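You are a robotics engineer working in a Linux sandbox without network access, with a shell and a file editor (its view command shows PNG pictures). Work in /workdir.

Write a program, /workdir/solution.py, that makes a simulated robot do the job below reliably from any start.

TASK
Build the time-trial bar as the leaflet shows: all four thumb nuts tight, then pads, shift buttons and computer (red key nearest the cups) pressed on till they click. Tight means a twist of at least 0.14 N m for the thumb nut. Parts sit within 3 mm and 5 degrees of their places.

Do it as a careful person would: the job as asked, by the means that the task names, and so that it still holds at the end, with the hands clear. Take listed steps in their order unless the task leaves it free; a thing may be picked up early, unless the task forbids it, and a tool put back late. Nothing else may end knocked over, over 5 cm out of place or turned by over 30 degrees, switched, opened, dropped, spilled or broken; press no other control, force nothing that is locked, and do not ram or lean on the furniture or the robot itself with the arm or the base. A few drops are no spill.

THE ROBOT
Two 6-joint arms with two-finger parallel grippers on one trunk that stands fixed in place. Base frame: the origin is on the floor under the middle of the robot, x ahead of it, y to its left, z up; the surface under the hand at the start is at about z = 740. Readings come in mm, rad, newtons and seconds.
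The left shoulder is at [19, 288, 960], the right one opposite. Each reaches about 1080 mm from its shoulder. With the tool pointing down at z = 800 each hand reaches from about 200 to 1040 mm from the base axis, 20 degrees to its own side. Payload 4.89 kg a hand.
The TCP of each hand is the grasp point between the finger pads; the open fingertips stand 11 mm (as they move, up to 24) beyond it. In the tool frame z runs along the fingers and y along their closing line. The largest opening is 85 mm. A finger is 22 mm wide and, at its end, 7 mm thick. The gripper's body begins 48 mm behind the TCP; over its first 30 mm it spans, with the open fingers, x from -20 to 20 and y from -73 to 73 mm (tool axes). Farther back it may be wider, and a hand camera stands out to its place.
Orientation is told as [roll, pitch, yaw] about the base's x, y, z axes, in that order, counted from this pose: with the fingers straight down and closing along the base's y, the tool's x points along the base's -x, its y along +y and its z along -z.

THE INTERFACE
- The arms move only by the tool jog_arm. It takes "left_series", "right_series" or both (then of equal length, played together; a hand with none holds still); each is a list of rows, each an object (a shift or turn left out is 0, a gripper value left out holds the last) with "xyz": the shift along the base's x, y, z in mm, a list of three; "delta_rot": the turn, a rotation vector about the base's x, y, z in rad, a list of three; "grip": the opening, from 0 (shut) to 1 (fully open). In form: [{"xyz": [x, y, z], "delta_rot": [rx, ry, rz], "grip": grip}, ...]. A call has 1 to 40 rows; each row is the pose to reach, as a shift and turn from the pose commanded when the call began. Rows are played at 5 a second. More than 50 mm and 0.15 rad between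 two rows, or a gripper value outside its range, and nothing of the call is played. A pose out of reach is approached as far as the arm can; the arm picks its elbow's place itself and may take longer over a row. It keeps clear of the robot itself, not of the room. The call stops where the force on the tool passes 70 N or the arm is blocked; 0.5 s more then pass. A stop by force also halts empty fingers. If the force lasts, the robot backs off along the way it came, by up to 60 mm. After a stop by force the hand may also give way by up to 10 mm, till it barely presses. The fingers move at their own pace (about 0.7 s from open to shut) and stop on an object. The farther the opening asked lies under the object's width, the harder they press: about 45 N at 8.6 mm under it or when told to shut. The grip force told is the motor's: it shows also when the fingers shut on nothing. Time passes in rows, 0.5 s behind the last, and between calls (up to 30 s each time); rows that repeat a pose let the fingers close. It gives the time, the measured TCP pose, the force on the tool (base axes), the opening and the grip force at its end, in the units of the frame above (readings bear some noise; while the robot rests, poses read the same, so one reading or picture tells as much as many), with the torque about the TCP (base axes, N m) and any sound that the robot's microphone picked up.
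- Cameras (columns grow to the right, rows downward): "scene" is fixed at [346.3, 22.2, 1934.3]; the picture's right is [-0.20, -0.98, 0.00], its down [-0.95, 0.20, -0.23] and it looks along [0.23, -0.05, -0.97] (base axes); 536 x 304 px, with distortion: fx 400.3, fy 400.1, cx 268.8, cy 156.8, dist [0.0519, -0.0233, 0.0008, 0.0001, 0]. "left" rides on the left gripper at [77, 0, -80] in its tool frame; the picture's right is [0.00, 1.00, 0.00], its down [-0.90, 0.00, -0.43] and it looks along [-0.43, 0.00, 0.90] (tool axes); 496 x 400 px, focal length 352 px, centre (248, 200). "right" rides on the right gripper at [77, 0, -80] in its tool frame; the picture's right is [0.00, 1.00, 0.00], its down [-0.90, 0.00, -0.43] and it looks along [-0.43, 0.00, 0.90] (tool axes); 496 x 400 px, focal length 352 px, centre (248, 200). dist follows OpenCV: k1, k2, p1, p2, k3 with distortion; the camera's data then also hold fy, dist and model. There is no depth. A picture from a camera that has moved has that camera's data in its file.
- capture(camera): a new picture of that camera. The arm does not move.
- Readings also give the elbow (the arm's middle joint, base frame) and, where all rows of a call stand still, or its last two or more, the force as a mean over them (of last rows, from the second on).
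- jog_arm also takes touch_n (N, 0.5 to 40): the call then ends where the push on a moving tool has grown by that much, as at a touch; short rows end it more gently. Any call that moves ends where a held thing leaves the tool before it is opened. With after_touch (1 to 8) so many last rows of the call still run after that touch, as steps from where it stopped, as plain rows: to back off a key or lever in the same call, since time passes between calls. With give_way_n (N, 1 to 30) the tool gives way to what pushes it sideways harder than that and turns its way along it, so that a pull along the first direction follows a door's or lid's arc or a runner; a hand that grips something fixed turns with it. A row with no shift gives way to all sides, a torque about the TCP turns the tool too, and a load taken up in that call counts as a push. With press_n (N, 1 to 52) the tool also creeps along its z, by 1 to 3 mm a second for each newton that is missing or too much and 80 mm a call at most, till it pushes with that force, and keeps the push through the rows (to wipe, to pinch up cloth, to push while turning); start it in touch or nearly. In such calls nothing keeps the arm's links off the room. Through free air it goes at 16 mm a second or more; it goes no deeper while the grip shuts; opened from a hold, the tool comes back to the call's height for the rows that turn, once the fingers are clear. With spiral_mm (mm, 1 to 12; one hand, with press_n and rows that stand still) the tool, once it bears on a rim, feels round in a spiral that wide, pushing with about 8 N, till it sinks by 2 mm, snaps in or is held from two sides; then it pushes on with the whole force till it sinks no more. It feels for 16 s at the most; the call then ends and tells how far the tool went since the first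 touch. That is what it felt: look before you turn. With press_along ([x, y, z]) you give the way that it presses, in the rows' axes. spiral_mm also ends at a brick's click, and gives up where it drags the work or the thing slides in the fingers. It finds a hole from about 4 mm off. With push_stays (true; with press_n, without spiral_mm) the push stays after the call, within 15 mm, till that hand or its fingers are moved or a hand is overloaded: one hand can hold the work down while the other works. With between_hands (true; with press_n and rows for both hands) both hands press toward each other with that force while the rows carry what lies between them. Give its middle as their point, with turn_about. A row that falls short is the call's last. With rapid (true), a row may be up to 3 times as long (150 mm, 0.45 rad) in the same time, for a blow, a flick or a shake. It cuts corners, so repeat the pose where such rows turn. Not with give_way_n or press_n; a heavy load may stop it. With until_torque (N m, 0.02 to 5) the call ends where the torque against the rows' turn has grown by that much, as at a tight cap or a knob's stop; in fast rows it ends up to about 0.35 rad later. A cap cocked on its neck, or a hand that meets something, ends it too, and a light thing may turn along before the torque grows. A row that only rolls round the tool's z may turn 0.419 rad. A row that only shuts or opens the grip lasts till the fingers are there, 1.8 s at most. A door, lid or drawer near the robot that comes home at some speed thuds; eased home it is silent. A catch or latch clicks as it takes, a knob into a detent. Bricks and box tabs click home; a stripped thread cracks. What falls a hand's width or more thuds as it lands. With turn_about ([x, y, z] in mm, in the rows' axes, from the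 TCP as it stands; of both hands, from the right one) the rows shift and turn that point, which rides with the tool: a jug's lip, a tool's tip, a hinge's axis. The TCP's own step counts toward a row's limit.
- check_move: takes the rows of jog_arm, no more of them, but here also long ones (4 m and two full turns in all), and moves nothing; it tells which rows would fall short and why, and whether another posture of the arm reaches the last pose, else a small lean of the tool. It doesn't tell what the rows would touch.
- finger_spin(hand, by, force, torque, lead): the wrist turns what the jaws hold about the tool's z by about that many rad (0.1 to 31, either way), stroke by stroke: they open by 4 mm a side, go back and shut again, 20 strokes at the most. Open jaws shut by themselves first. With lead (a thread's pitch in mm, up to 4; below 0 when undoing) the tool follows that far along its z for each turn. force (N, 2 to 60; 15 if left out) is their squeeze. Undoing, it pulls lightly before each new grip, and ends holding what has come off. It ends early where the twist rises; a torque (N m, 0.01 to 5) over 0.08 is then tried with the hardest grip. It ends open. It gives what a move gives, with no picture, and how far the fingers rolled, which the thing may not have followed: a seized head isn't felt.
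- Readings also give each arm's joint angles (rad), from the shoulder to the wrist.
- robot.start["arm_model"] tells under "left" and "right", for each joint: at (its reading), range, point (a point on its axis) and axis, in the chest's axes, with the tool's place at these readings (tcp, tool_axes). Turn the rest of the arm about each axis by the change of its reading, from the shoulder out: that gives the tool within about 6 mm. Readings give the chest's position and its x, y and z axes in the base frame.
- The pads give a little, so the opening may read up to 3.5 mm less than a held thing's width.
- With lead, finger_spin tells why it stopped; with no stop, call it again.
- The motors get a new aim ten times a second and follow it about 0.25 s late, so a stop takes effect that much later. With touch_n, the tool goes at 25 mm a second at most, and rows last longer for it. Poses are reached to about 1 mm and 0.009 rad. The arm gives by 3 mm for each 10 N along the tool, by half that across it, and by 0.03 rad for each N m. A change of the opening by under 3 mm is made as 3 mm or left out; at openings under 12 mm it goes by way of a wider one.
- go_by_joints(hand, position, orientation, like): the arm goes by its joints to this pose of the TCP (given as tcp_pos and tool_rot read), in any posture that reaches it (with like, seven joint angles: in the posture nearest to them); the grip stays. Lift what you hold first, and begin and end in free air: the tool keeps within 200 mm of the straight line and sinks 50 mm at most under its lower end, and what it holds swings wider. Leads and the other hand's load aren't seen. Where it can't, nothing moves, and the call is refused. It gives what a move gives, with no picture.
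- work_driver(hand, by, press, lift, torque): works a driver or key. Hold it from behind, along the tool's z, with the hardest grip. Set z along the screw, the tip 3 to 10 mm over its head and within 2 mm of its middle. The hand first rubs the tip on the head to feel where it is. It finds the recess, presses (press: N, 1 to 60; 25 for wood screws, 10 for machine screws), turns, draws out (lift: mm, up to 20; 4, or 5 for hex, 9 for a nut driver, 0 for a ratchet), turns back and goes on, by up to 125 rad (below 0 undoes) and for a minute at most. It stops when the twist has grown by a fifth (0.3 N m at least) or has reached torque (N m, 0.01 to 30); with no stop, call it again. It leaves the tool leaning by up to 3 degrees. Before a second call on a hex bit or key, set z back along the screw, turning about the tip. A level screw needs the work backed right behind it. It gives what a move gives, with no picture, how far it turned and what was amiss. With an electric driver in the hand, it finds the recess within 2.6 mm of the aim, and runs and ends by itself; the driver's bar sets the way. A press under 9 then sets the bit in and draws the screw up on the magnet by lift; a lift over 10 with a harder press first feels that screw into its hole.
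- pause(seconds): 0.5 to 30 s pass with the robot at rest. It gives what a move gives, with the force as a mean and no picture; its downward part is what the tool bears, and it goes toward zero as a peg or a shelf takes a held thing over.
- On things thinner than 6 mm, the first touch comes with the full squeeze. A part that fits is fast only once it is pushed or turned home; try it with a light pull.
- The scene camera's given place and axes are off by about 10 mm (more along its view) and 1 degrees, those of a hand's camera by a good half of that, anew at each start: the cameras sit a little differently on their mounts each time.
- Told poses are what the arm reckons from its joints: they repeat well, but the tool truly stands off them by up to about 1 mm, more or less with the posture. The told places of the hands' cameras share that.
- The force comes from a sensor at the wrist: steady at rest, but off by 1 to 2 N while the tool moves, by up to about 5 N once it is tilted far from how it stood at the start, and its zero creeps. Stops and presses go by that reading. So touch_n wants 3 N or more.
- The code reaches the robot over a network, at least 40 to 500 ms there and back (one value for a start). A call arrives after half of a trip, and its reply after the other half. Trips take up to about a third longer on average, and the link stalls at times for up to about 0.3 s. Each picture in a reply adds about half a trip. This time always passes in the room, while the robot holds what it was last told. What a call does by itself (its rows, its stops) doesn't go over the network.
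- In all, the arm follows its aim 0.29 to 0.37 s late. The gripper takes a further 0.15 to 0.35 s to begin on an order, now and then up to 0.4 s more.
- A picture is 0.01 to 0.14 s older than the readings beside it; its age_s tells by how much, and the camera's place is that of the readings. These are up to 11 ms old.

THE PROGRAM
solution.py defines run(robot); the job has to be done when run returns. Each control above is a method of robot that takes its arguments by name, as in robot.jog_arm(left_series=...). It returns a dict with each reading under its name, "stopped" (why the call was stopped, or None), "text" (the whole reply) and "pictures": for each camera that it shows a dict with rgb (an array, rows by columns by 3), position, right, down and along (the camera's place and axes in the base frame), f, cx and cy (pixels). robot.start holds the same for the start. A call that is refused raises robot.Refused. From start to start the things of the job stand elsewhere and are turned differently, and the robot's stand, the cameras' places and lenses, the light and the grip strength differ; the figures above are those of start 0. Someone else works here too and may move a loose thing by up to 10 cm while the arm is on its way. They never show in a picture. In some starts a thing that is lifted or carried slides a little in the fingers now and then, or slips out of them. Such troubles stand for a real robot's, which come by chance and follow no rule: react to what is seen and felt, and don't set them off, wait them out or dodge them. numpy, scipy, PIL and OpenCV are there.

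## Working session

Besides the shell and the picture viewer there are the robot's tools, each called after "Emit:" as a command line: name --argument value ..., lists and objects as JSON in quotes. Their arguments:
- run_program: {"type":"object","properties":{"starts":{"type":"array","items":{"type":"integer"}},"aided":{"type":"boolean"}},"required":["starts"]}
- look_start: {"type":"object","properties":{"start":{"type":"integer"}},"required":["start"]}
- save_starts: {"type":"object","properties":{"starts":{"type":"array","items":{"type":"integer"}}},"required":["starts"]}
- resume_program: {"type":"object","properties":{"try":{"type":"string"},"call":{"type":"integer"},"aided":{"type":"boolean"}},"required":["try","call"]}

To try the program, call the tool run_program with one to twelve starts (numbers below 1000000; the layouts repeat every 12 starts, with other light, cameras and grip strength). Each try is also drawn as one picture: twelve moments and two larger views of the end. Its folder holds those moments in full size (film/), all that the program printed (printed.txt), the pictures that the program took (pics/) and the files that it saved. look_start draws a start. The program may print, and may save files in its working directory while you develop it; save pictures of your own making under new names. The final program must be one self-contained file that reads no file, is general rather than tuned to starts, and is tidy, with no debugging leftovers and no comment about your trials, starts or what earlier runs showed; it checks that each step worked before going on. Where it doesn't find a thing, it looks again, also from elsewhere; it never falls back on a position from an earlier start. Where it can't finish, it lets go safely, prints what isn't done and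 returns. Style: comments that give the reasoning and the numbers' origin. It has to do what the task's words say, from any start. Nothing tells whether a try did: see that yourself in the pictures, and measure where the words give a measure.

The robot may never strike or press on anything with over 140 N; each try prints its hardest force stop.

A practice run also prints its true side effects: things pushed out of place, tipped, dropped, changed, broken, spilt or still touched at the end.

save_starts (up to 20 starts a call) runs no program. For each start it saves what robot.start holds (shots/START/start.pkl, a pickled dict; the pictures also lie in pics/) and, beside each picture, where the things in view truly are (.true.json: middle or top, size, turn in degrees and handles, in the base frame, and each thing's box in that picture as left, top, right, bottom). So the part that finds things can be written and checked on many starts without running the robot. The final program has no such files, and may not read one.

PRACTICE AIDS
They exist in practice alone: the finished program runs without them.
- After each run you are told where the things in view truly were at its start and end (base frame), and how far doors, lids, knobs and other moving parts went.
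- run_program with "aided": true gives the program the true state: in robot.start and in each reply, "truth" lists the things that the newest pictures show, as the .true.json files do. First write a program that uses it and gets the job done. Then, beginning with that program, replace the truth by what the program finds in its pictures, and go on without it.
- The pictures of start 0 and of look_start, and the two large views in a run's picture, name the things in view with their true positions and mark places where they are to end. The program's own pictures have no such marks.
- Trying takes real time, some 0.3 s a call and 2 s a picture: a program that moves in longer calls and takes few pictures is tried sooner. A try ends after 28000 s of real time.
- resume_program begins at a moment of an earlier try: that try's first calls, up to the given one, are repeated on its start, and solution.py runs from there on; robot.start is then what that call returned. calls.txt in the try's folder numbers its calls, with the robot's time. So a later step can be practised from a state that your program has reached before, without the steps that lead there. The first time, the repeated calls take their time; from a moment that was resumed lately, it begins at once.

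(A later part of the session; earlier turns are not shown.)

Emit:
run_program --starts '[0,1,2,3,4,5,6,7,8,9,10,11]'

```text
start 0: the program crashed; ended at 97 s after 54 calls; force stops 0; side effects: none; picture: runs/014_start0/film.png
truly, at the start (base frame, mm): tall red riser middle [627.0, 342.0, 750.0], turned 52.0 degrees; tall red riser middle [789.0, -478.0, 750.0], turned -94.0 degrees; short silver riser middle [861.0, 399.0, 745.0], turned 152.0 degrees; short silver riser middle [846.0, -350.0, 745.0], turned 50.0 degrees; blue bridge middle [798.0, -31.0, 746.0], turned -88.0 degrees; bar extension middle [720.0, 163.0, 782.0], turned 53.0 degrees; bar extension middle [692.0, -248.0, 782.0], turned -102.0 degrees; white arm cup middle [595.0, 485.0, 750.0], turned 14.0 degrees; white arm cup middle [626.0, -377.0, 750.0], turned -92.0 degrees; thumb nut middle [522.0, 166.0, 746.0], turned -84.0 degrees; thumb nut middle [582.0, -69.0, 746.0], turned 121.0 degrees; grey arm pad middle [751.0, 327.0, 750.0], turned -74.0 degrees; orange shift button middle [534.0, 20.0, 752.0], turned -177.0 degrees; thumb nut middle [544.0, -397.0, 746.0], turned -96.0 degrees; thumb nut middle [495.0, -53.0, 746.0], turned 158.0 degrees; grey arm pad middle [434.0, -249.0, 750.0], turned -122.0 degrees
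truly, at the end (base frame, mm): tall red riser middle [627.0, 342.0, 750.0], turned 52.0 degrees; tall red riser middle [789.0, -478.0, 750.0], turned -94.0 degrees; short silver riser middle [861.0, 399.0, 745.0], turned 152.0 degrees; blue bridge middle [798.0, -31.0, 746.0], turned -88.0 degrees; bar extension middle [720.0, 163.0, 782.0], turned 53.0 degrees; bar extension middle [692.0, -248.0, 782.0], turned -102.0 degrees; white arm cup middle [595.0, 485.0, 750.0], turned 14.0 degrees; white arm cup middle [626.0, -377.0, 750.0], turned -92.0 degrees; thumb nut middle [522.0, 166.0, 746.0], turned -84.0 degrees; thumb nut middle [582.0, -69.0, 746.0], turned 121.0 degrees; grey arm pad middle [751.0, 327.0, 750.0], turned -74.0 degrees; orange shift button middle [534.0, 20.0, 752.0], turned -177.0 degrees; thumb nut middle [495.0, -53.0, 746.0], turned 158.0 degrees; grey arm pad middle [434.0, -249.0, 750.0], turned -122.0 degrees; time-trial bar leaflet middle [989.0, 6.0, 873.0], turned -90.0 degrees
[0.4, 0.17, 0.14] [650. -35. 740.] [0. 0. 0.]
left [649.44 -35.04 740.05] [ 0.07 -0.05  0.02] [ 4.31 -3.04 -5.04] [ 0.03 -0.16  0.55] 0.842080248171638
Traceback (most recent call last):
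  File "solution.py", line 29, in run
    go(a,toolat(*apply(S,p),rad(yaw)));vs.append(snap(a,7+i))
    ~~^^^^^^^^^^^^^^^^^^^^^^^^^^^^^^^^
  File "solution.py", line 10, in go
    r=a.play(swing(a.aim,T,need+wrap(d-need)),85)
  File "/workdir/src/d_arm.py", line 102, in play
    if self.call("jog_arm", **{f"{self.name}_series": rows}, **options)["stopped"]:
       ~~~~~~~~~^^^^^^^^^^^^^^^^^^^^^^^^^^^^^^^^^^^^^^^^^^^^^^^^^^^^^^^
  File "/workdir/src/d_arm.py", line 89, in call
    self.reading = getattr(self.robot, control)(**arguments)
                   ~~~~~~~~~~~~~~~~~~~~~~~~~~~~^^^^^^^^^^^^^
Refused: row 1 steps farther than a row can; nothing moved

start 1: the program ran to its end; ended at 99 s after 60 calls; force stops 0; side effects: none; picture: runs/014_start1/film.png
truly, at the start (base frame, mm): tall red riser middle [868.0, 203.0, 750.0], turned 23.0 degrees; tall red riser middle [512.0, -399.0, 750.0], turned 0.0 degrees; short silver riser middle [640.0, 410.0, 745.0], turned 17.0 degrees; short silver riser middle [846.0, -598.0, 745.0], turned 1.0 degrees; blue bridge middle [798.0, -35.0, 746.0], turned -90.0 degrees; bar extension middle [649.0, 245.0, 782.0], turned -79.0 degrees; bar extension middle [545.0, -273.0, 782.0], turned -93.0 degrees; white arm cup middle [528.0, 375.0, 750.0], turned 33.0 degrees; white arm cup middle [668.0, -387.0, 750.0], turned 120.0 degrees; thumb nut middle [501.0, 106.0, 746.0], turned 19.0 degrees; grey arm pad middle [810.0, 372.0, 750.0], turned -89.0 degrees; orange shift button middle [788.0, 80.0, 752.0], turned 34.0 degrees; thumb nut middle [568.0, 178.0, 746.0], turned -154.0 degrees; thumb nut middle [567.0, -95.0, 746.0], turned 108.0 degrees; grey arm pad middle [388.0, -80.0, 750.0],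 turned -123.0 degrees; orange shift button middle [454.0, -206.0, 752.0], turned -155.0 degrees
truly, at the end (base frame, mm): tall red riser middle [868.0, 203.0, 750.0], turned 23.0 degrees; tall red riser middle [512.0, -399.0, 750.0], turned 0.0 degrees; short silver riser middle [640.0, 410.0, 745.0], turned 17.0 degrees; short silver riser middle [846.0, -598.0, 745.0], turned 1.0 degrees; blue bridge middle [798.0, -35.0, 746.0], turned -90.0 degrees; bar extension middle [649.0, 245.0, 782.0], turned -79.0 degrees; bar extension middle [545.0, -273.0, 782.0], turned -93.0 degrees; white arm cup middle [528.0, 375.0, 750.0], turned 33.0 degrees; white arm cup middle [668.0, -387.0, 750.0], turned 120.0 degrees; thumb nut middle [501.0, 106.0, 746.0], turned 19.0 degrees; grey arm pad middle [810.0, 372.0, 750.0], turned -89.0 degrees; orange shift button middle [788.0, 80.0, 752.0], turned 34.0 degrees; thumb nut middle [568.0, 178.0, 746.0], turned -154.0 degrees; thumb nut middle [567.0, -95.0, 746.0], turned 108.0 degrees; grey arm pad middle [388.0, -80.0, 750.0], turned -123.0 degrees; orange shift button middle [454.0, -206.0, 752.0], turned -155.0 degrees
[0.37, 0.19, 0.11] [647.5 -32.5 740. ] [0. 0. 0.]
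left [650.24 -37.29 740.07] [-0.06 -0.05 -0.01] [ 0.89 -0.26 -5.  ] [0.48 0.32 0.36] 0.9035922764618255
right [651.41 -35.71 739.84] [-0.08 -0.14  0.03] [-1.49 -1.43  9.01] [-0.18 -0.4   0.39] 0.845809478458245

start 2: the program crashed; ended at 83 s after 54 calls; force stops 0; side effects: none; picture: runs/014_start2/film.png
truly, at the start (base frame, mm): tall red riser middle [448.0, 157.0, 750.0], turned 12.0 degrees; tall red riser middle [444.0, -339.0, 750.0], turned -16.0 degrees; short silver riser middle [439.0, 488.0, 745.0], turned -131.0 degrees; short silver riser middle [659.0, -369.0, 745.0], turned 127.0 degrees; blue bridge middle [673.0, 21.0, 746.0], turned 4.0 degrees; bar extension middle [620.0, 354.0, 782.0], turned -92.0 degrees; bar extension middle [603.0, -132.0, 782.0], turned 109.0 degrees; white arm cup middle [340.0, 283.0, 750.0], turned -22.0 degrees; white arm cup middle [385.0, -175.0, 750.0], turned -36.0 degrees; thumb nut middle [477.0, 61.0, 746.0], turned -137.0 degrees; thumb nut middle [642.0, 146.0, 746.0], turned -175.0 degrees; grey arm pad middle [703.0, 459.0, 750.0], turned 155.0 degrees; orange shift button middle [536.0, 468.0, 752.0], turned -170.0 degrees; thumb nut middle [486.0, -45.0, 746.0], turned 114.0 degrees; thumb nut middle [486.0, -223.0, 746.0], turned -35.0 degrees; grey arm pad middle [652.0, -253.0, 750.0], turned -127.0 degrees
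truly, at the end (base frame, mm): tall red riser middle [448.0, 157.0, 750.0], turned 12.0 degrees; tall red riser middle [444.0, -339.0, 750.0], turned -16.0 degrees; short silver riser middle [439.0, 488.0, 745.0], turned -131.0 degrees; short silver riser middle [659.0, -369.0, 745.0], turned 127.0 degrees; blue bridge middle [673.0, 21.0, 746.0], turned 4.0 degrees; bar extension middle [620.0, 354.0, 782.0], turned -92.0 degrees; bar extension middle [603.0, -132.0, 782.0], turned 109.0 degrees; white arm cup middle [340.0, 283.0, 750.0], turned -22.0 degrees; white arm cup middle [385.0, -175.0, 750.0], turned -36.0 degrees; thumb nut middle [477.0, 61.0, 746.0], turned -137.0 degrees; thumb nut middle [642.0, 146.0, 746.0], turned -175.0 degrees; grey arm pad middle [703.0, 459.0, 750.0], turned 155.0 degrees; orange shift button middle [536.0, 468.0, 752.0], turned -170.0 degrees; thumb nut middle [486.0, -45.0, 746.0], turned 114.0 degrees; thumb nut middle [486.0, -223.0, 746.0], turned -35.0 degrees; grey arm pad middle [652.0, -253.0, 750.0], turned -127.0 degrees
[0.33, 0.17, 0.17] [540.  60. 740.] [0. 0. 0.]
left [550.4   65.25 739.88] [-0.06  0.   -0.06] [3.25 1.38 4.21] [ 0.48  0.6  -0.2 ] 0.8504437201023322
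Traceback (most recent call last):
  File "solution.py", line 29, in run
    go(a,toolat(*apply(S,p),rad(yaw)));vs.append(snap(a,7+i))
    ~~^^^^^^^^^^^^^^^^^^^^^^^^^^^^^^^^
  File "solution.py", line 10, in go
    r=a.play(swing(a.aim,T,need+wrap(d-need)),85)
  File "/workdir/src/d_arm.py", line 102, in play
    if self.call("jog_arm", **{f"{self.name}_series": rows}, **options)["stopped"]:
       ~~~~~~~~~^^^^^^^^^^^^^^^^^^^^^^^^^^^^^^^^^^^^^^^^^^^^^^^^^^^^^^^
  File "/workdir/src/d_arm.py", line 89, in call
    self.reading = getattr(self.robot, control)(**arguments)
                   ~~~~~~~~~~~~~~~~~~~~~~~~~~~~^^^^^^^^^^^^^
Refused: row 1 steps farther than a row can; nothing moved

start 3: the program crashed; ended at 37 s after 23 calls; force stops 0; side effects: none; picture: runs/014_start3/film.png
truly, at the start (base frame, mm): tall red riser middle [886.0, 309.0, 750.0], turned -126.0 degrees; tall red riser middle [395.0, -535.0, 750.0], turned 70.0 degrees; short silver riser middle [594.0, 431.0, 745.0], turned -147.0 degrees; short silver riser middle [759.0, -563.0, 745.0], turned -169.0 degrees; blue bridge middle [730.0, -92.0, 746.0], turned -89.0 degrees; bar extension middle [596.0, 79.0, 782.0], turned -95.0 degrees; bar extension middle [675.0, -283.0, 782.0], turned -132.0 degrees; white arm cup middle [359.0, 100.0, 750.0], turned -106.0 degrees; white arm cup middle [454.0, -265.0, 750.0], turned 1.0 degrees; thumb nut middle [516.0, 318.0, 746.0], turned 130.0 degrees; thumb nut middle [781.0, 138.0, 746.0], turned -98.0 degrees; grey arm pad middle [573.0, 215.0, 750.0], turned 148.0 degrees; orange shift button middle [658.0, 15.0, 752.0], turned 24.0 degrees; thumb nut middle [503.0, -93.0, 746.0], turned 141.0 degrees; thumb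 nut middle [450.0, -378.0, 746.0], turned 109.0 degrees; grey arm pad middle [544.0, -485.0, 750.0], turned 112.0 degrees
truly, at the end (base frame, mm): tall red riser middle [886.0, 309.0, 750.0], turned -126.0 degrees; tall red riser middle [395.0, -535.0, 750.0], turned 70.0 degrees; short silver riser middle [594.0, 431.0, 745.0], turned -147.0 degrees; short silver riser middle [759.0, -563.0, 745.0], turned -169.0 degrees; blue bridge middle [730.0, -92.0, 746.0], turned -89.0 degrees; bar extension middle [596.0, 79.0, 782.0], turned -95.0 degrees; bar extension middle [675.0, -283.0, 782.0], turned -132.0 degrees; white arm cup middle [359.0, 100.0, 750.0], turned -106.0 degrees; white arm cup middle [454.0, -265.0, 750.0], turned 1.0 degrees; thumb nut middle [516.0, 318.0, 746.0], turned 130.0 degrees; thumb nut middle [781.0, 138.0, 746.0], turned -98.0 degrees; grey arm pad middle [573.0, 215.0, 750.0], turned 148.0 degrees; orange shift button middle [658.0, 15.0, 752.0], turned 24.0 degrees; thumb nut middle [503.0, -93.0, 746.0], turned 141.0 degrees; thumb nut middle [450.0, -378.0, 746.0], turned 109.0 degrees; grey arm pad middle [544.0, -485.0, 750.0], turned 112.0 degrees
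Traceback (most recent call last):
  File "solution.py", line 22, in run
    go(a,toolat(x,y*s,1080,rad(yaw*s)));V.append(snap(a,i))
    ~~^^^^^^^^^^^^^^^^^^^^^^^^^^^^^^^^^
  File "solution.py", line 10, in go
    r=a.play(swing(a.aim,T,need+wrap(d-need)),85)
  File "/workdir/src/d_arm.py", line 102, in play
    if self.call("jog_arm", **{f"{self.name}_series": rows}, **options)["stopped"]:
       ~~~~~~~~~^^^^^^^^^^^^^^^^^^^^^^^^^^^^^^^^^^^^^^^^^^^^^^^^^^^^^^^
  File "/workdir/src/d_arm.py", line 89, in call
    self.reading = getattr(self.robot, control)(**arguments)
                   ~~~~~~~~~~~~~~~~~~~~~~~~~~~~^^^^^^^^^^^^^
Refused: row 1 steps farther than a row can; nothing moved

start 4: the program crashed; ended at 45 s after 29 calls; force stops 0; side effects: none; picture: runs/014_start4/film.png
truly, at the start (base frame, mm): tall red riser middle [970.0, 417.0, 750.0], turned 106.0 degrees; tall red riser middle [860.0, -272.0, 750.0], turned 76.0 degrees; short silver riser middle [728.0, 421.0, 745.0], turned 143.0 degrees; short silver riser middle [739.0, -340.0, 745.0], turned -21.0 degrees; blue bridge middle [810.0, 101.0, 746.0], turned -76.0 degrees; bar extension middle [538.0, 145.0, 782.0], turned 176.0 degrees; bar extension middle [476.0, -140.0, 782.0], turned -11.0 degrees; white arm cup middle [663.0, 272.0, 750.0], turned -138.0 degrees; white arm cup middle [626.0, -346.0, 750.0], turned -90.0 degrees; thumb nut middle [519.0, 309.0, 746.0], turned 141.0 degrees; thumb nut middle [864.0, 349.0, 746.0], turned -138.0 degrees; grey arm pad middle [833.0, 262.0, 750.0], turned 24.0 degrees; thumb nut middle [886.0, -120.0, 746.0], turned -144.0 degrees; thumb nut middle [593.0, 25.0, 746.0], turned -126.0 degrees; grey arm pad middle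 [773.0, -107.0, 750.0], turned 168.0 degrees; orange shift button middle [715.0, -261.0, 752.0], turned -84.0 degrees
truly, at the end (base frame, mm): tall red riser middle [970.0, 417.0, 750.0], turned 106.0 degrees; tall red riser middle [860.0, -272.0, 750.0], turned 76.0 degrees; short silver riser middle [728.0, 421.0, 745.0], turned 143.0 degrees; short silver riser middle [739.0, -340.0, 745.0], turned -21.0 degrees; blue bridge middle [810.0, 101.0, 746.0], turned -76.0 degrees; bar extension middle [538.0, 145.0, 782.0], turned 176.0 degrees; bar extension middle [476.0, -140.0, 782.0], turned -11.0 degrees; white arm cup middle [663.0, 272.0, 750.0], turned -138.0 degrees; white arm cup middle [626.0, -346.0, 750.0], turned -90.0 degrees; thumb nut middle [519.0, 309.0, 746.0], turned 141.0 degrees; grey arm pad middle [833.0, 262.0, 750.0], turned 24.0 degrees; orange shift button middle [760.0, -21.0, 752.0], turned -75.0 degrees; thumb nut middle [886.0, -120.0, 746.0], turned -144.0 degrees; thumb nut middle [593.0, 25.0, 746.0], turned -126.0 degrees; grey arm pad middle [773.0, -107.0, 750.0], turned 168.0 degrees; orange shift button middle [715.0, -261.0, 752.0], turned -84.0 degrees
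Traceback (most recent call last):
  File "solution.py", line 22, in run
    go(a,toolat(x,y*s,1080,rad(yaw*s)));V.append(snap(a,i))
    ~~^^^^^^^^^^^^^^^^^^^^^^^^^^^^^^^^^
  File "solution.py", line 10, in go
    r=a.play(swing(a.aim,T,need+wrap(d-need)),85)
  File "/workdir/src/d_arm.py", line 102, in play
    if self.call("jog_arm", **{f"{self.name}_series": rows}, **options)["stopped"]:
       ~~~~~~~~~^^^^^^^^^^^^^^^^^^^^^^^^^^^^^^^^^^^^^^^^^^^^^^^^^^^^^^^
  File "/workdir/src/d_arm.py", line 89, in call
    self.reading = getattr(self.robot, control)(**arguments)
                   ~~~~~~~~~~~~~~~~~~~~~~~~~~~~^^^^^^^^^^^^^
Refused: row 1 steps farther than a row can; nothing moved

start 5: the program crashed; ended at 42 s after 23 calls; force stops 0; side effects: none; picture: runs/014_start5/film.png
truly, at the start (base frame, mm): tall red riser middle [867.0, 447.0, 750.0], turned -139.0 degrees; tall red riser middle [536.0, -319.0, 750.0], turned -150.0 degrees; short silver riser middle [835.0, 94.0, 745.0], turned -12.0 degrees; short silver riser middle [1031.0, -415.0, 745.0], turned -21.0 degrees; blue bridge middle [880.0, -83.0, 746.0], turned 96.0 degrees; bar extension middle [650.0, 156.0, 782.0], turned 97.0 degrees; bar extension middle [819.0, -276.0, 782.0], turned -77.0 degrees; white arm cup middle [615.0, 287.0, 750.0], turned 69.0 degrees; white arm cup middle [582.0, -145.0, 750.0], turned 116.0 degrees; thumb nut middle [796.0, 318.0, 746.0], turned -84.0 degrees; thumb nut middle [652.0, 63.0, 746.0], turned -91.0 degrees; grey arm pad middle [897.0, 240.0, 750.0], turned 161.0 degrees; orange shift button middle [1083.0, 239.0, 752.0], turned -133.0 degrees; thumb nut middle [679.0, -3.0, 746.0], turned 92.0 degrees; thumb nut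 middle [664.0, -335.0, 746.0], turned -5.0 degrees; grey arm pad middle [812.0, -418.0, 750.0], turned -67.0 degrees
truly, at the end (base frame, mm): tall red riser middle [867.0, 447.0, 750.0], turned -139.0 degrees; tall red riser middle [536.0, -319.0, 750.0], turned -150.0 degrees; short silver riser middle [835.0, 94.0, 745.0], turned -12.0 degrees; short silver riser middle [1031.0, -415.0, 745.0], turned -21.0 degrees; blue bridge middle [880.0, -83.0, 746.0], turned 96.0 degrees; bar extension middle [650.0, 156.0, 782.0], turned 97.0 degrees; bar extension middle [819.0, -276.0, 782.0], turned -77.0 degrees; white arm cup middle [615.0, 287.0, 750.0], turned 69.0 degrees; white arm cup middle [582.0, -145.0, 750.0], turned 116.0 degrees; thumb nut middle [796.0, 318.0, 746.0], turned -84.0 degrees; thumb nut middle [652.0, 63.0, 746.0], turned -91.0 degrees; grey arm pad middle [897.0, 240.0, 750.0], turned 161.0 degrees; thumb nut middle [679.0, -3.0, 746.0], turned 92.0 degrees; thumb nut middle [664.0, -335.0, 746.0], turned -5.0 degrees; grey arm pad middle [812.0, -418.0, 750.0], turned -67.0 degrees; orange shift button middle [684.0, -139.0, 752.0], turned 143.0 degrees
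Traceback (most recent call last):
  File "solution.py", line 22, in run
    go(a,toolat(x,y*s,1080,rad(yaw*s)));V.append(snap(a,i))
    ~~^^^^^^^^^^^^^^^^^^^^^^^^^^^^^^^^^
  File "solution.py", line 10, in go
    r=a.play(swing(a.aim,T,need+wrap(d-need)),85)
  File "/workdir/src/d_arm.py", line 102, in play
    if self.call("jog_arm", **{f"{self.name}_series": rows}, **options)["stopped"]:
       ~~~~~~~~~^^^^^^^^^^^^^^^^^^^^^^^^^^^^^^^^^^^^^^^^^^^^^^^^^^^^^^^
  File "/workdir/src/d_arm.py", line 89, in call
    self.reading = getattr(self.robot, control)(**arguments)
                   ~~~~~~~~~~~~~~~~~~~~~~~~~~~~^^^^^^^^^^^^^
Refused: row 1 steps farther than a row can; nothing moved

start 6: the program crashed; ended at 69 s after 40 calls; force stops 0; side effects: none; picture: runs/014_start6/film.png
truly, at the start (base frame, mm): tall red riser middle [683.0, 335.0, 750.0], turned 82.0 degrees; tall red riser middle [713.0, -506.0, 750.0], turned -178.0 degrees; short silver riser middle [507.0, 147.0, 745.0], turned 37.0 degrees; short silver riser middle [515.0, -335.0, 745.0], turned -107.0 degrees; blue bridge middle [836.0, -98.0, 746.0], turned -90.0 degrees; bar extension middle [724.0, 140.0, 782.0], turned -67.0 degrees; bar extension middle [718.0, -273.0, 782.0], turned -102.0 degrees; white arm cup middle [775.0, 436.0, 750.0], turned 41.0 degrees; white arm cup middle [688.0, -389.0, 750.0], turned -8.0 degrees; thumb nut middle [629.0, -14.0, 746.0], turned -74.0 degrees; thumb nut middle [508.0, -24.0, 746.0], turned -51.0 degrees; grey arm pad middle [959.0, 274.0, 750.0], turned 9.0 degrees; orange shift button middle [792.0, 45.0, 752.0], turned -175.0 degrees; thumb nut middle [632.0, -175.0, 746.0], turned -162.0 degrees; thumb nut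 middle [485.0, -422.0, 746.0], turned -43.0 degrees; grey arm pad middle [796.0, -498.0, 750.0], turned 166.0 degrees
truly, at the end (base frame, mm): tall red riser middle [683.0, 335.0, 750.0], turned 82.0 degrees; tall red riser middle [713.0, -506.0, 750.0], turned -178.0 degrees; short silver riser middle [507.0, 147.0, 745.0], turned 37.0 degrees; short silver riser middle [515.0, -335.0, 745.0], turned -107.0 degrees; blue bridge middle [836.0, -98.0, 746.0], turned -90.0 degrees; bar extension middle [724.0, 140.0, 782.0], turned -67.0 degrees; bar extension middle [718.0, -273.0, 782.0], turned -102.0 degrees; white arm cup middle [775.0, 436.0, 750.0], turned 41.0 degrees; white arm cup middle [688.0, -389.0, 750.0], turned -8.0 degrees; thumb nut middle [629.0, -14.0, 746.0], turned -74.0 degrees; thumb nut middle [508.0, -24.0, 746.0], turned -51.0 degrees; grey arm pad middle [959.0, 274.0, 750.0], turned 9.0 degrees; orange shift button middle [792.0, 45.0, 752.0], turned -175.0 degrees; thumb nut middle [632.0, -175.0, 746.0], turned -162.0 degrees; thumb nut middle [485.0, -422.0, 746.0], turned -43.0 degrees; grey arm pad middle [796.0, -498.0, 750.0], turned 166.0 degrees
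[0.31, 0.14, 0.12] [695.  -87.5 740. ] [0. 0. 0.]
Traceback (most recent call last):
  File "solution.py", line 30, in run
    go(a,shifted(a.aim,(0,0,120)))
    ~~^^^^^^^^^^^^^^^^^^^^^^^^^^^^
  File "solution.py", line 8, in go
    q0=a.joints;q1=a.solve(T);assert q1 is not None,T
                                     ^^^^^^^^^^^^^^
AssertionError: [[  -0.     1.    -0.   755. ]
 [   1.     0.    -0.   -87.5]
 [   0.     0.    -1.  1080. ]
 [   0.     0.     0.     1. ]]

start 7: the program crashed; ended at 50 s after 29 calls; force stops 0; side effects: none; picture: runs/014_start7/film.png
truly, at the start (base frame, mm): tall red riser middle [486.0, 203.0, 750.0], turned -131.0 degrees; tall red riser middle [500.0, -195.0, 750.0], turned -51.0 degrees; short silver riser middle [853.0, 558.0, 745.0], turned -119.0 degrees; short silver riser middle [515.0, -322.0, 745.0], turned 12.0 degrees; blue bridge middle [783.0, 47.0, 746.0], turned -96.0 degrees; bar extension middle [764.0, 322.0, 782.0], turned -91.0 degrees; bar extension middle [722.0, -170.0, 782.0], turned -107.0 degrees; white arm cup middle [646.0, 525.0, 750.0], turned -19.0 degrees; white arm cup middle [455.0, -15.0, 750.0], turned 124.0 degrees; thumb nut middle [453.0, 355.0, 746.0], turned -28.0 degrees; thumb nut middle [635.0, 273.0, 746.0], turned 38.0 degrees; grey arm pad middle [858.0, 464.0, 750.0], turned -69.0 degrees; orange shift button middle [705.0, 179.0, 752.0], turned 154.0 degrees; thumb nut middle [599.0, 166.0, 746.0], turned -57.0 degrees; thumb nut middle [853.0, -62.0, 746.0], turned -105.0 degrees; grey arm pad middle [764.0, -284.0, 750.0], turned -97.0 degrees
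truly, at the end (base frame, mm): tall red riser middle [486.0, 203.0, 750.0], turned -131.0 degrees; tall red riser middle [500.0, -195.0, 750.0], turned -51.0 degrees; short silver riser middle [853.0, 558.0, 745.0], turned -119.0 degrees; short silver riser middle [515.0, -322.0, 745.0], turned 12.0 degrees; blue bridge middle [783.0, 47.0, 746.0], turned -96.0 degrees; bar extension middle [764.0, 322.0, 782.0], turned -91.0 degrees; bar extension middle [722.0, -170.0, 782.0], turned -107.0 degrees; white arm cup middle [646.0, 525.0, 750.0], turned -19.0 degrees; white arm cup middle [455.0, -15.0, 750.0], turned 124.0 degrees; thumb nut middle [453.0, 355.0, 746.0], turned -28.0 degrees; thumb nut middle [635.0, 273.0, 746.0], turned 38.0 degrees; grey arm pad middle [858.0, 464.0, 750.0], turned -69.0 degrees; orange shift button middle [705.0, 179.0, 752.0], turned 154.0 degrees; thumb nut middle [599.0, 166.0, 746.0], turned -57.0 degrees; thumb nut middle [853.0, -62.0, 746.0], turned -105.0 degrees; grey arm pad middle [764.0, -284.0, 750.0], turned -97.0 degrees
Traceback (most recent call last):
  File "solution.py", line 22, in run
    go(a,toolat(x,y*s,1080,rad(yaw*s)));V.append(snap(a,i))
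    ~~^^^^^^^^^^^^^^^^^^^^^^^^^^^^^^^^^
  File "solution.py", line 10, in go
    r=a.play(swing(a.aim,T,need+wrap(d-need)),85)
  File "/workdir/src/d_arm.py", line 102, in play
    if self.call("jog_arm", **{f"{self.name}_series": rows}, **options)["stopped"]:
       ~~~~~~~~~^^^^^^^^^^^^^^^^^^^^^^^^^^^^^^^^^^^^^^^^^^^^^^^^^^^^^^^
  File "/workdir/src/d_arm.py", line 89, in call
    self.reading = getattr(self.robot, control)(**arguments)
                   ~~~~~~~~~~~~~~~~~~~~~~~~~~~~^^^^^^^^^^^^^
Refused: row 1 steps farther than a row can; nothing moved

start 8: the program crashed; ended at 42 s after 23 calls; force stops 0; side effects: none; picture: runs/014_start8/film.png
truly, at the start (base frame, mm): tall red riser middle [727.0, 175.0, 750.0], turned -54.0 degrees; tall red riser middle [667.0, -229.0, 750.0], turned 167.0 degrees; short silver riser middle [619.0, 238.0, 745.0], turned -92.0 degrees; short silver riser middle [856.0, -475.0, 745.0], turned -106.0 degrees; blue bridge middle [732.0, -22.0, 746.0], turned -87.0 degrees; bar extension middle [583.0, 447.0, 782.0], turned -105.0 degrees; bar extension middle [675.0, -340.0, 782.0], turned -83.0 degrees; white arm cup middle [423.0, 180.0, 750.0], turned 6.0 degrees; white arm cup middle [394.0, -389.0, 750.0], turned 78.0 degrees; thumb nut middle [647.0, 147.0, 746.0], turned -169.0 degrees; thumb nut middle [508.0, -210.0, 746.0], turned 94.0 degrees; grey arm pad middle [804.0, 359.0, 750.0], turned 157.0 degrees; orange shift button middle [677.0, 308.0, 752.0], turned -49.0 degrees; thumb nut middle [560.0, 21.0, 746.0], turned -20.0 degrees; thumb nut middle [398.0, -279.0, 746.0], turned -25.0 degrees; grey arm pad middle [660.0, -423.0, 750.0], turned -92.0 degrees
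truly, at the end (base frame, mm): tall red riser middle [727.0, 175.0, 750.0], turned -54.0 degrees; tall red riser middle [667.0, -229.0, 750.0], turned 167.0 degrees; short silver riser middle [619.0, 238.0, 745.0], turned -92.0 degrees; short silver riser middle [856.0, -475.0, 745.0], turned -106.0 degrees; blue bridge middle [732.0, -22.0, 746.0], turned -87.0 degrees; bar extension middle [583.0, 447.0, 782.0], turned -105.0 degrees; bar extension middle [675.0, -340.0, 782.0], turned -83.0 degrees; white arm cup middle [423.0, 180.0, 750.0], turned 6.0 degrees; white arm cup middle [394.0, -389.0, 750.0], turned 78.0 degrees; thumb nut middle [647.0, 147.0, 746.0], turned -169.0 degrees; thumb nut middle [508.0, -210.0, 746.0], turned 94.0 degrees; grey arm pad middle [804.0, 359.0, 750.0], turned 157.0 degrees; orange shift button middle [677.0, 308.0, 752.0], turned -49.0 degrees; thumb nut middle [560.0, 21.0, 746.0], turned -20.0 degrees; thumb nut middle [398.0, -279.0, 746.0], turned -25.0 degrees; grey arm pad middle [660.0, -423.0, 750.0], turned -92.0 degrees
Traceback (most recent call last):
  File "solution.py", line 22, in run
    go(a,toolat(x,y*s,1080,rad(yaw*s)));V.append(snap(a,i))
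    ~~^^^^^^^^^^^^^^^^^^^^^^^^^^^^^^^^^
  File "solution.py", line 10, in go
    r=a.play(swing(a.aim,T,need+wrap(d-need)),85)
  File "/workdir/src/d_arm.py", line 102, in play
    if self.call("jog_arm", **{f"{self.name}_series": rows}, **options)["stopped"]:
       ~~~~~~~~~^^^^^^^^^^^^^^^^^^^^^^^^^^^^^^^^^^^^^^^^^^^^^^^^^^^^^^^
  File "/workdir/src/d_arm.py", line 89, in call
    self.reading = getattr(self.robot, control)(**arguments)
                   ~~~~~~~~~~~~~~~~~~~~~~~~~~~~^^^^^^^^^^^^^
Refused: row 1 steps farther than a row can; nothing moved

start 9: the program ran to its end; ended at 102 s after 60 calls; force stops 0; side effects: none; picture: runs/014_start9/film.png
truly, at the start (base frame, mm): tall red riser middle [514.0, 75.0, 750.0], turned -24.0 degrees; tall red riser middle [448.0, -175.0, 750.0], turned -127.0 degrees; short silver riser middle [768.0, 246.0, 745.0], turned -145.0 degrees; short silver riser middle [751.0, -470.0, 745.0], turned 88.0 degrees; blue bridge middle [744.0, -10.0, 746.0], turned -88.0 degrees; bar extension middle [505.0, 334.0, 782.0], turned 57.0 degrees; bar extension middle [750.0, -262.0, 782.0], turned -96.0 degrees; white arm cup middle [823.0, 362.0, 750.0], turned 159.0 degrees; white arm cup middle [537.0, -285.0, 750.0], turned -96.0 degrees; thumb nut middle [517.0, 151.0, 746.0], turned 8.0 degrees; thumb nut middle [536.0, -204.0, 746.0], turned 23.0 degrees; grey arm pad middle [657.0, 125.0, 750.0], turned -100.0 degrees; orange shift button middle [700.0, 320.0, 752.0], turned -66.0 degrees; thumb nut middle [444.0, -277.0, 746.0], turned 28.0 degrees; thumb nut middle [713.0, -128.0, 746.0], turned -8.0 degrees; grey arm pad middle [710.0, -356.0, 750.0], turned -70.0 degrees
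truly, at the end (base frame, mm): tall red riser middle [514.0, 75.0, 750.0], turned -24.0 degrees; tall red riser middle [448.0, -175.0, 750.0], turned -127.0 degrees; short silver riser middle [768.0, 246.0, 745.0], turned -145.0 degrees; short silver riser middle [751.0, -470.0, 745.0], turned 88.0 degrees; blue bridge middle [744.0, -10.0, 746.0], turned -88.0 degrees; bar extension middle [505.0, 334.0, 782.0], turned 57.0 degrees; bar extension middle [750.0, -262.0, 782.0], turned -96.0 degrees; white arm cup middle [823.0, 362.0, 750.0], turned 159.0 degrees; white arm cup middle [537.0, -285.0, 750.0], turned -96.0 degrees; thumb nut middle [517.0, 151.0, 746.0], turned 8.0 degrees; thumb nut middle [536.0, -204.0, 746.0], turned 23.0 degrees; grey arm pad middle [657.0, 125.0, 750.0], turned -100.0 degrees; orange shift button middle [700.0, 320.0, 752.0], turned -66.0 degrees; thumb nut middle [444.0, -277.0, 746.0], turned 28.0 degrees; thumb nut middle [713.0, -128.0, 746.0], turned -8.0 degrees; grey arm pad middle [710.0, -356.0, 750.0], turned -70.0 degrees
[0.34, 0.15, 0.14] [600.  15. 740.] [0. 0. 0.]
left [599.8   13.68 739.72] [0.04 0.02 0.  ] [-3.39 -2.86 14.7 ] [ 0.19 -0.11  0.12] 0.8176866483839917
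right [600.55  14.92 740.07] [ 0.04 -0.   -0.05] [ 0.22 -5.19 -1.4 ] [ 0.41 -0.07  0.4 ] 0.8055627270068352

start 10: the program crashed; ended at 39 s after 23 calls; force stops 0; side effects: none; picture: runs/014_start10/film.png
truly, at the start (base frame, mm): tall red riser middle [792.0, 313.0, 750.0], turned 104.0 degrees; tall red riser middle [587.0, -428.0, 750.0], turned -45.0 degrees; short silver riser middle [718.0, 42.0, 745.0], turned -129.0 degrees; short silver riser middle [478.0, -505.0, 745.0], turned -23.0 degrees; blue bridge middle [681.0, -91.0, 746.0], turned -90.0 degrees; bar extension middle [443.0, 124.0, 782.0], turned 86.0 degrees; bar extension middle [646.0, -292.0, 782.0], turned -90.0 degrees; white arm cup middle [513.0, 334.0, 750.0], turned -98.0 degrees; white arm cup middle [333.0, -337.0, 750.0], turned -114.0 degrees; thumb nut middle [374.0, -59.0, 746.0], turned 131.0 degrees; thumb nut middle [612.0, 341.0, 746.0], turned 33.0 degrees; grey arm pad middle [704.0, 211.0, 750.0], turned -162.0 degrees; orange shift button middle [640.0, -218.0, 752.0], turned 55.0 degrees; thumb nut middle [512.0, -166.0, 746.0], turned -176.0 degrees; thumb nut middle [488.0, -278.0, 746.0], turned 116.0 degrees; grey arm pad middle [774.0, -469.0, 750.0], turned -74.0 degrees
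truly, at the end (base frame, mm): tall red riser middle [792.0, 313.0, 750.0], turned 104.0 degrees; tall red riser middle [587.0, -428.0, 750.0], turned -45.0 degrees; short silver riser middle [718.0, 42.0, 745.0], turned -129.0 degrees; short silver riser middle [478.0, -505.0, 745.0], turned -23.0 degrees; blue bridge middle [681.0, -91.0, 746.0], turned -90.0 degrees; bar extension middle [443.0, 124.0, 782.0], turned 86.0 degrees; bar extension middle [646.0, -292.0, 782.0], turned -90.0 degrees; white arm cup middle [513.0, 334.0, 750.0], turned -98.0 degrees; white arm cup middle [333.0, -337.0, 750.0], turned -114.0 degrees; thumb nut middle [374.0, -59.0, 746.0], turned 131.0 degrees; thumb nut middle [612.0, 341.0, 746.0], turned 33.0 degrees; grey arm pad middle [704.0, 211.0, 750.0], turned -162.0 degrees; orange shift button middle [640.0, -218.0, 752.0], turned 55.0 degrees; thumb nut middle [512.0, -166.0, 746.0], turned -176.0 degrees; thumb nut middle [488.0, -278.0, 746.0], turned 116.0 degrees; grey arm pad middle [774.0, -469.0, 750.0], turned -74.0 degrees
Traceback (most recent call last):
  File "solution.py", line 22, in run
    go(a,toolat(x,y*s,1080,rad(yaw*s)));V.append(snap(a,i))
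    ~~^^^^^^^^^^^^^^^^^^^^^^^^^^^^^^^^^
  File "solution.py", line 10, in go
    r=a.play(swing(a.aim,T,need+wrap(d-need)),85)
  File "/workdir/src/d_arm.py", line 102, in play
    if self.call("jog_arm", **{f"{self.name}_series": rows}, **options)["stopped"]:
       ~~~~~~~~~^^^^^^^^^^^^^^^^^^^^^^^^^^^^^^^^^^^^^^^^^^^^^^^^^^^^^^^
  File "/workdir/src/d_arm.py", line 89, in call
    self.reading = getattr(self.robot, control)(**arguments)
                   ~~~~~~~~~~~~~~~~~~~~~~~~~~~~^^^^^^^^^^^^^
Refused: row 1 steps farther than a row can; nothing moved

start 11: the program crashed; ended at 44 s after 29 calls; force stops 0; side effects: none; picture: runs/014_start11/film.png
truly, at the start (base frame, mm): tall red riser middle [546.0, 392.0, 750.0], turned -103.0 degrees; tall red riser middle [477.0, -541.0, 750.0], turned 65.0 degrees; short silver riser middle [453.0, 477.0, 745.0], turned -142.0 degrees; short silver riser middle [752.0, -547.0, 745.0], turned -90.0 degrees; blue bridge middle [712.0, 75.0, 746.0], turned 24.0 degrees; bar extension middle [658.0, 225.0, 782.0], turned -93.0 degrees; bar extension middle [444.0, -158.0, 782.0], turned 73.0 degrees; white arm cup middle [609.0, 307.0, 750.0], turned -94.0 degrees; white arm cup middle [482.0, -383.0, 750.0], turned -155.0 degrees; thumb nut middle [541.0, 71.0, 746.0], turned -53.0 degrees; thumb nut middle [492.0, 171.0, 746.0], turned 42.0 degrees; grey arm pad middle [651.0, 438.0, 750.0], turned -30.0 degrees; orange shift button middle [795.0, 336.0, 752.0], turned -57.0 degrees; thumb nut middle [532.0, -6.0, 746.0], turned -173.0 degrees; thumb nut middle [580.0, -259.0, 746.0], turned -119.0 degrees; grey arm pad middle [927.0, -403.0, 750.0], turned -140.0 degrees
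truly, at the end (base frame, mm): tall red riser middle [546.0, 392.0, 750.0], turned -103.0 degrees; tall red riser middle [477.0, -541.0, 750.0], turned 65.0 degrees; short silver riser middle [752.0, -547.0, 745.0], turned -90.0 degrees; blue bridge middle [712.0, 75.0, 746.0], turned 24.0 degrees; bar extension middle [658.0, 225.0, 782.0], turned -93.0 degrees; bar extension middle [444.0, -158.0, 782.0], turned 73.0 degrees; white arm cup middle [609.0, 307.0, 750.0], turned -94.0 degrees; white arm cup middle [482.0, -383.0, 750.0], turned -155.0 degrees; thumb nut middle [541.0, 71.0, 746.0], turned -53.0 degrees; thumb nut middle [492.0, 171.0, 746.0], turned 42.0 degrees; grey arm pad middle [651.0, 438.0, 750.0], turned -30.0 degrees; orange shift button middle [795.0, 336.0, 752.0], turned -57.0 degrees; thumb nut middle [532.0, -6.0, 746.0], turned -173.0 degrees; thumb nut middle [580.0, -259.0, 746.0], turned -119.0 degrees; grey arm pad middle [927.0, -403.0, 750.0], turned -140.0 degrees; orange shift button middle [685.0, -157.0, 752.0], turned -177.0 degrees
Traceback (most recent call last):
  File "solution.py", line 22, in run
    go(a,toolat(x,y*s,1080,rad(yaw*s)));V.append(snap(a,i))
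    ~~^^^^^^^^^^^^^^^^^^^^^^^^^^^^^^^^^
  File "solution.py", line 10, in go
    r=a.play(swing(a.aim,T,need+wrap(d-need)),85)
  File "/workdir/src/d_arm.py", line 102, in play
    if self.call("jog_arm", **{f"{self.name}_series": rows}, **options)["stopped"]:
       ~~~~~~~~~^^^^^^^^^^^^^^^^^^^^^^^^^^^^^^^^^^^^^^^^^^^^^^^^^^^^^^^
  File "/workdir/src/d_arm.py", line 89, in call
    self.reading = getattr(self.robot, control)(**arguments)
                   ~~~~~~~~~~~~~~~~~~~~~~~~~~~~^^^^^^^^^^^^^
Refused: row 1 steps farther than a row can; nothing moved
```

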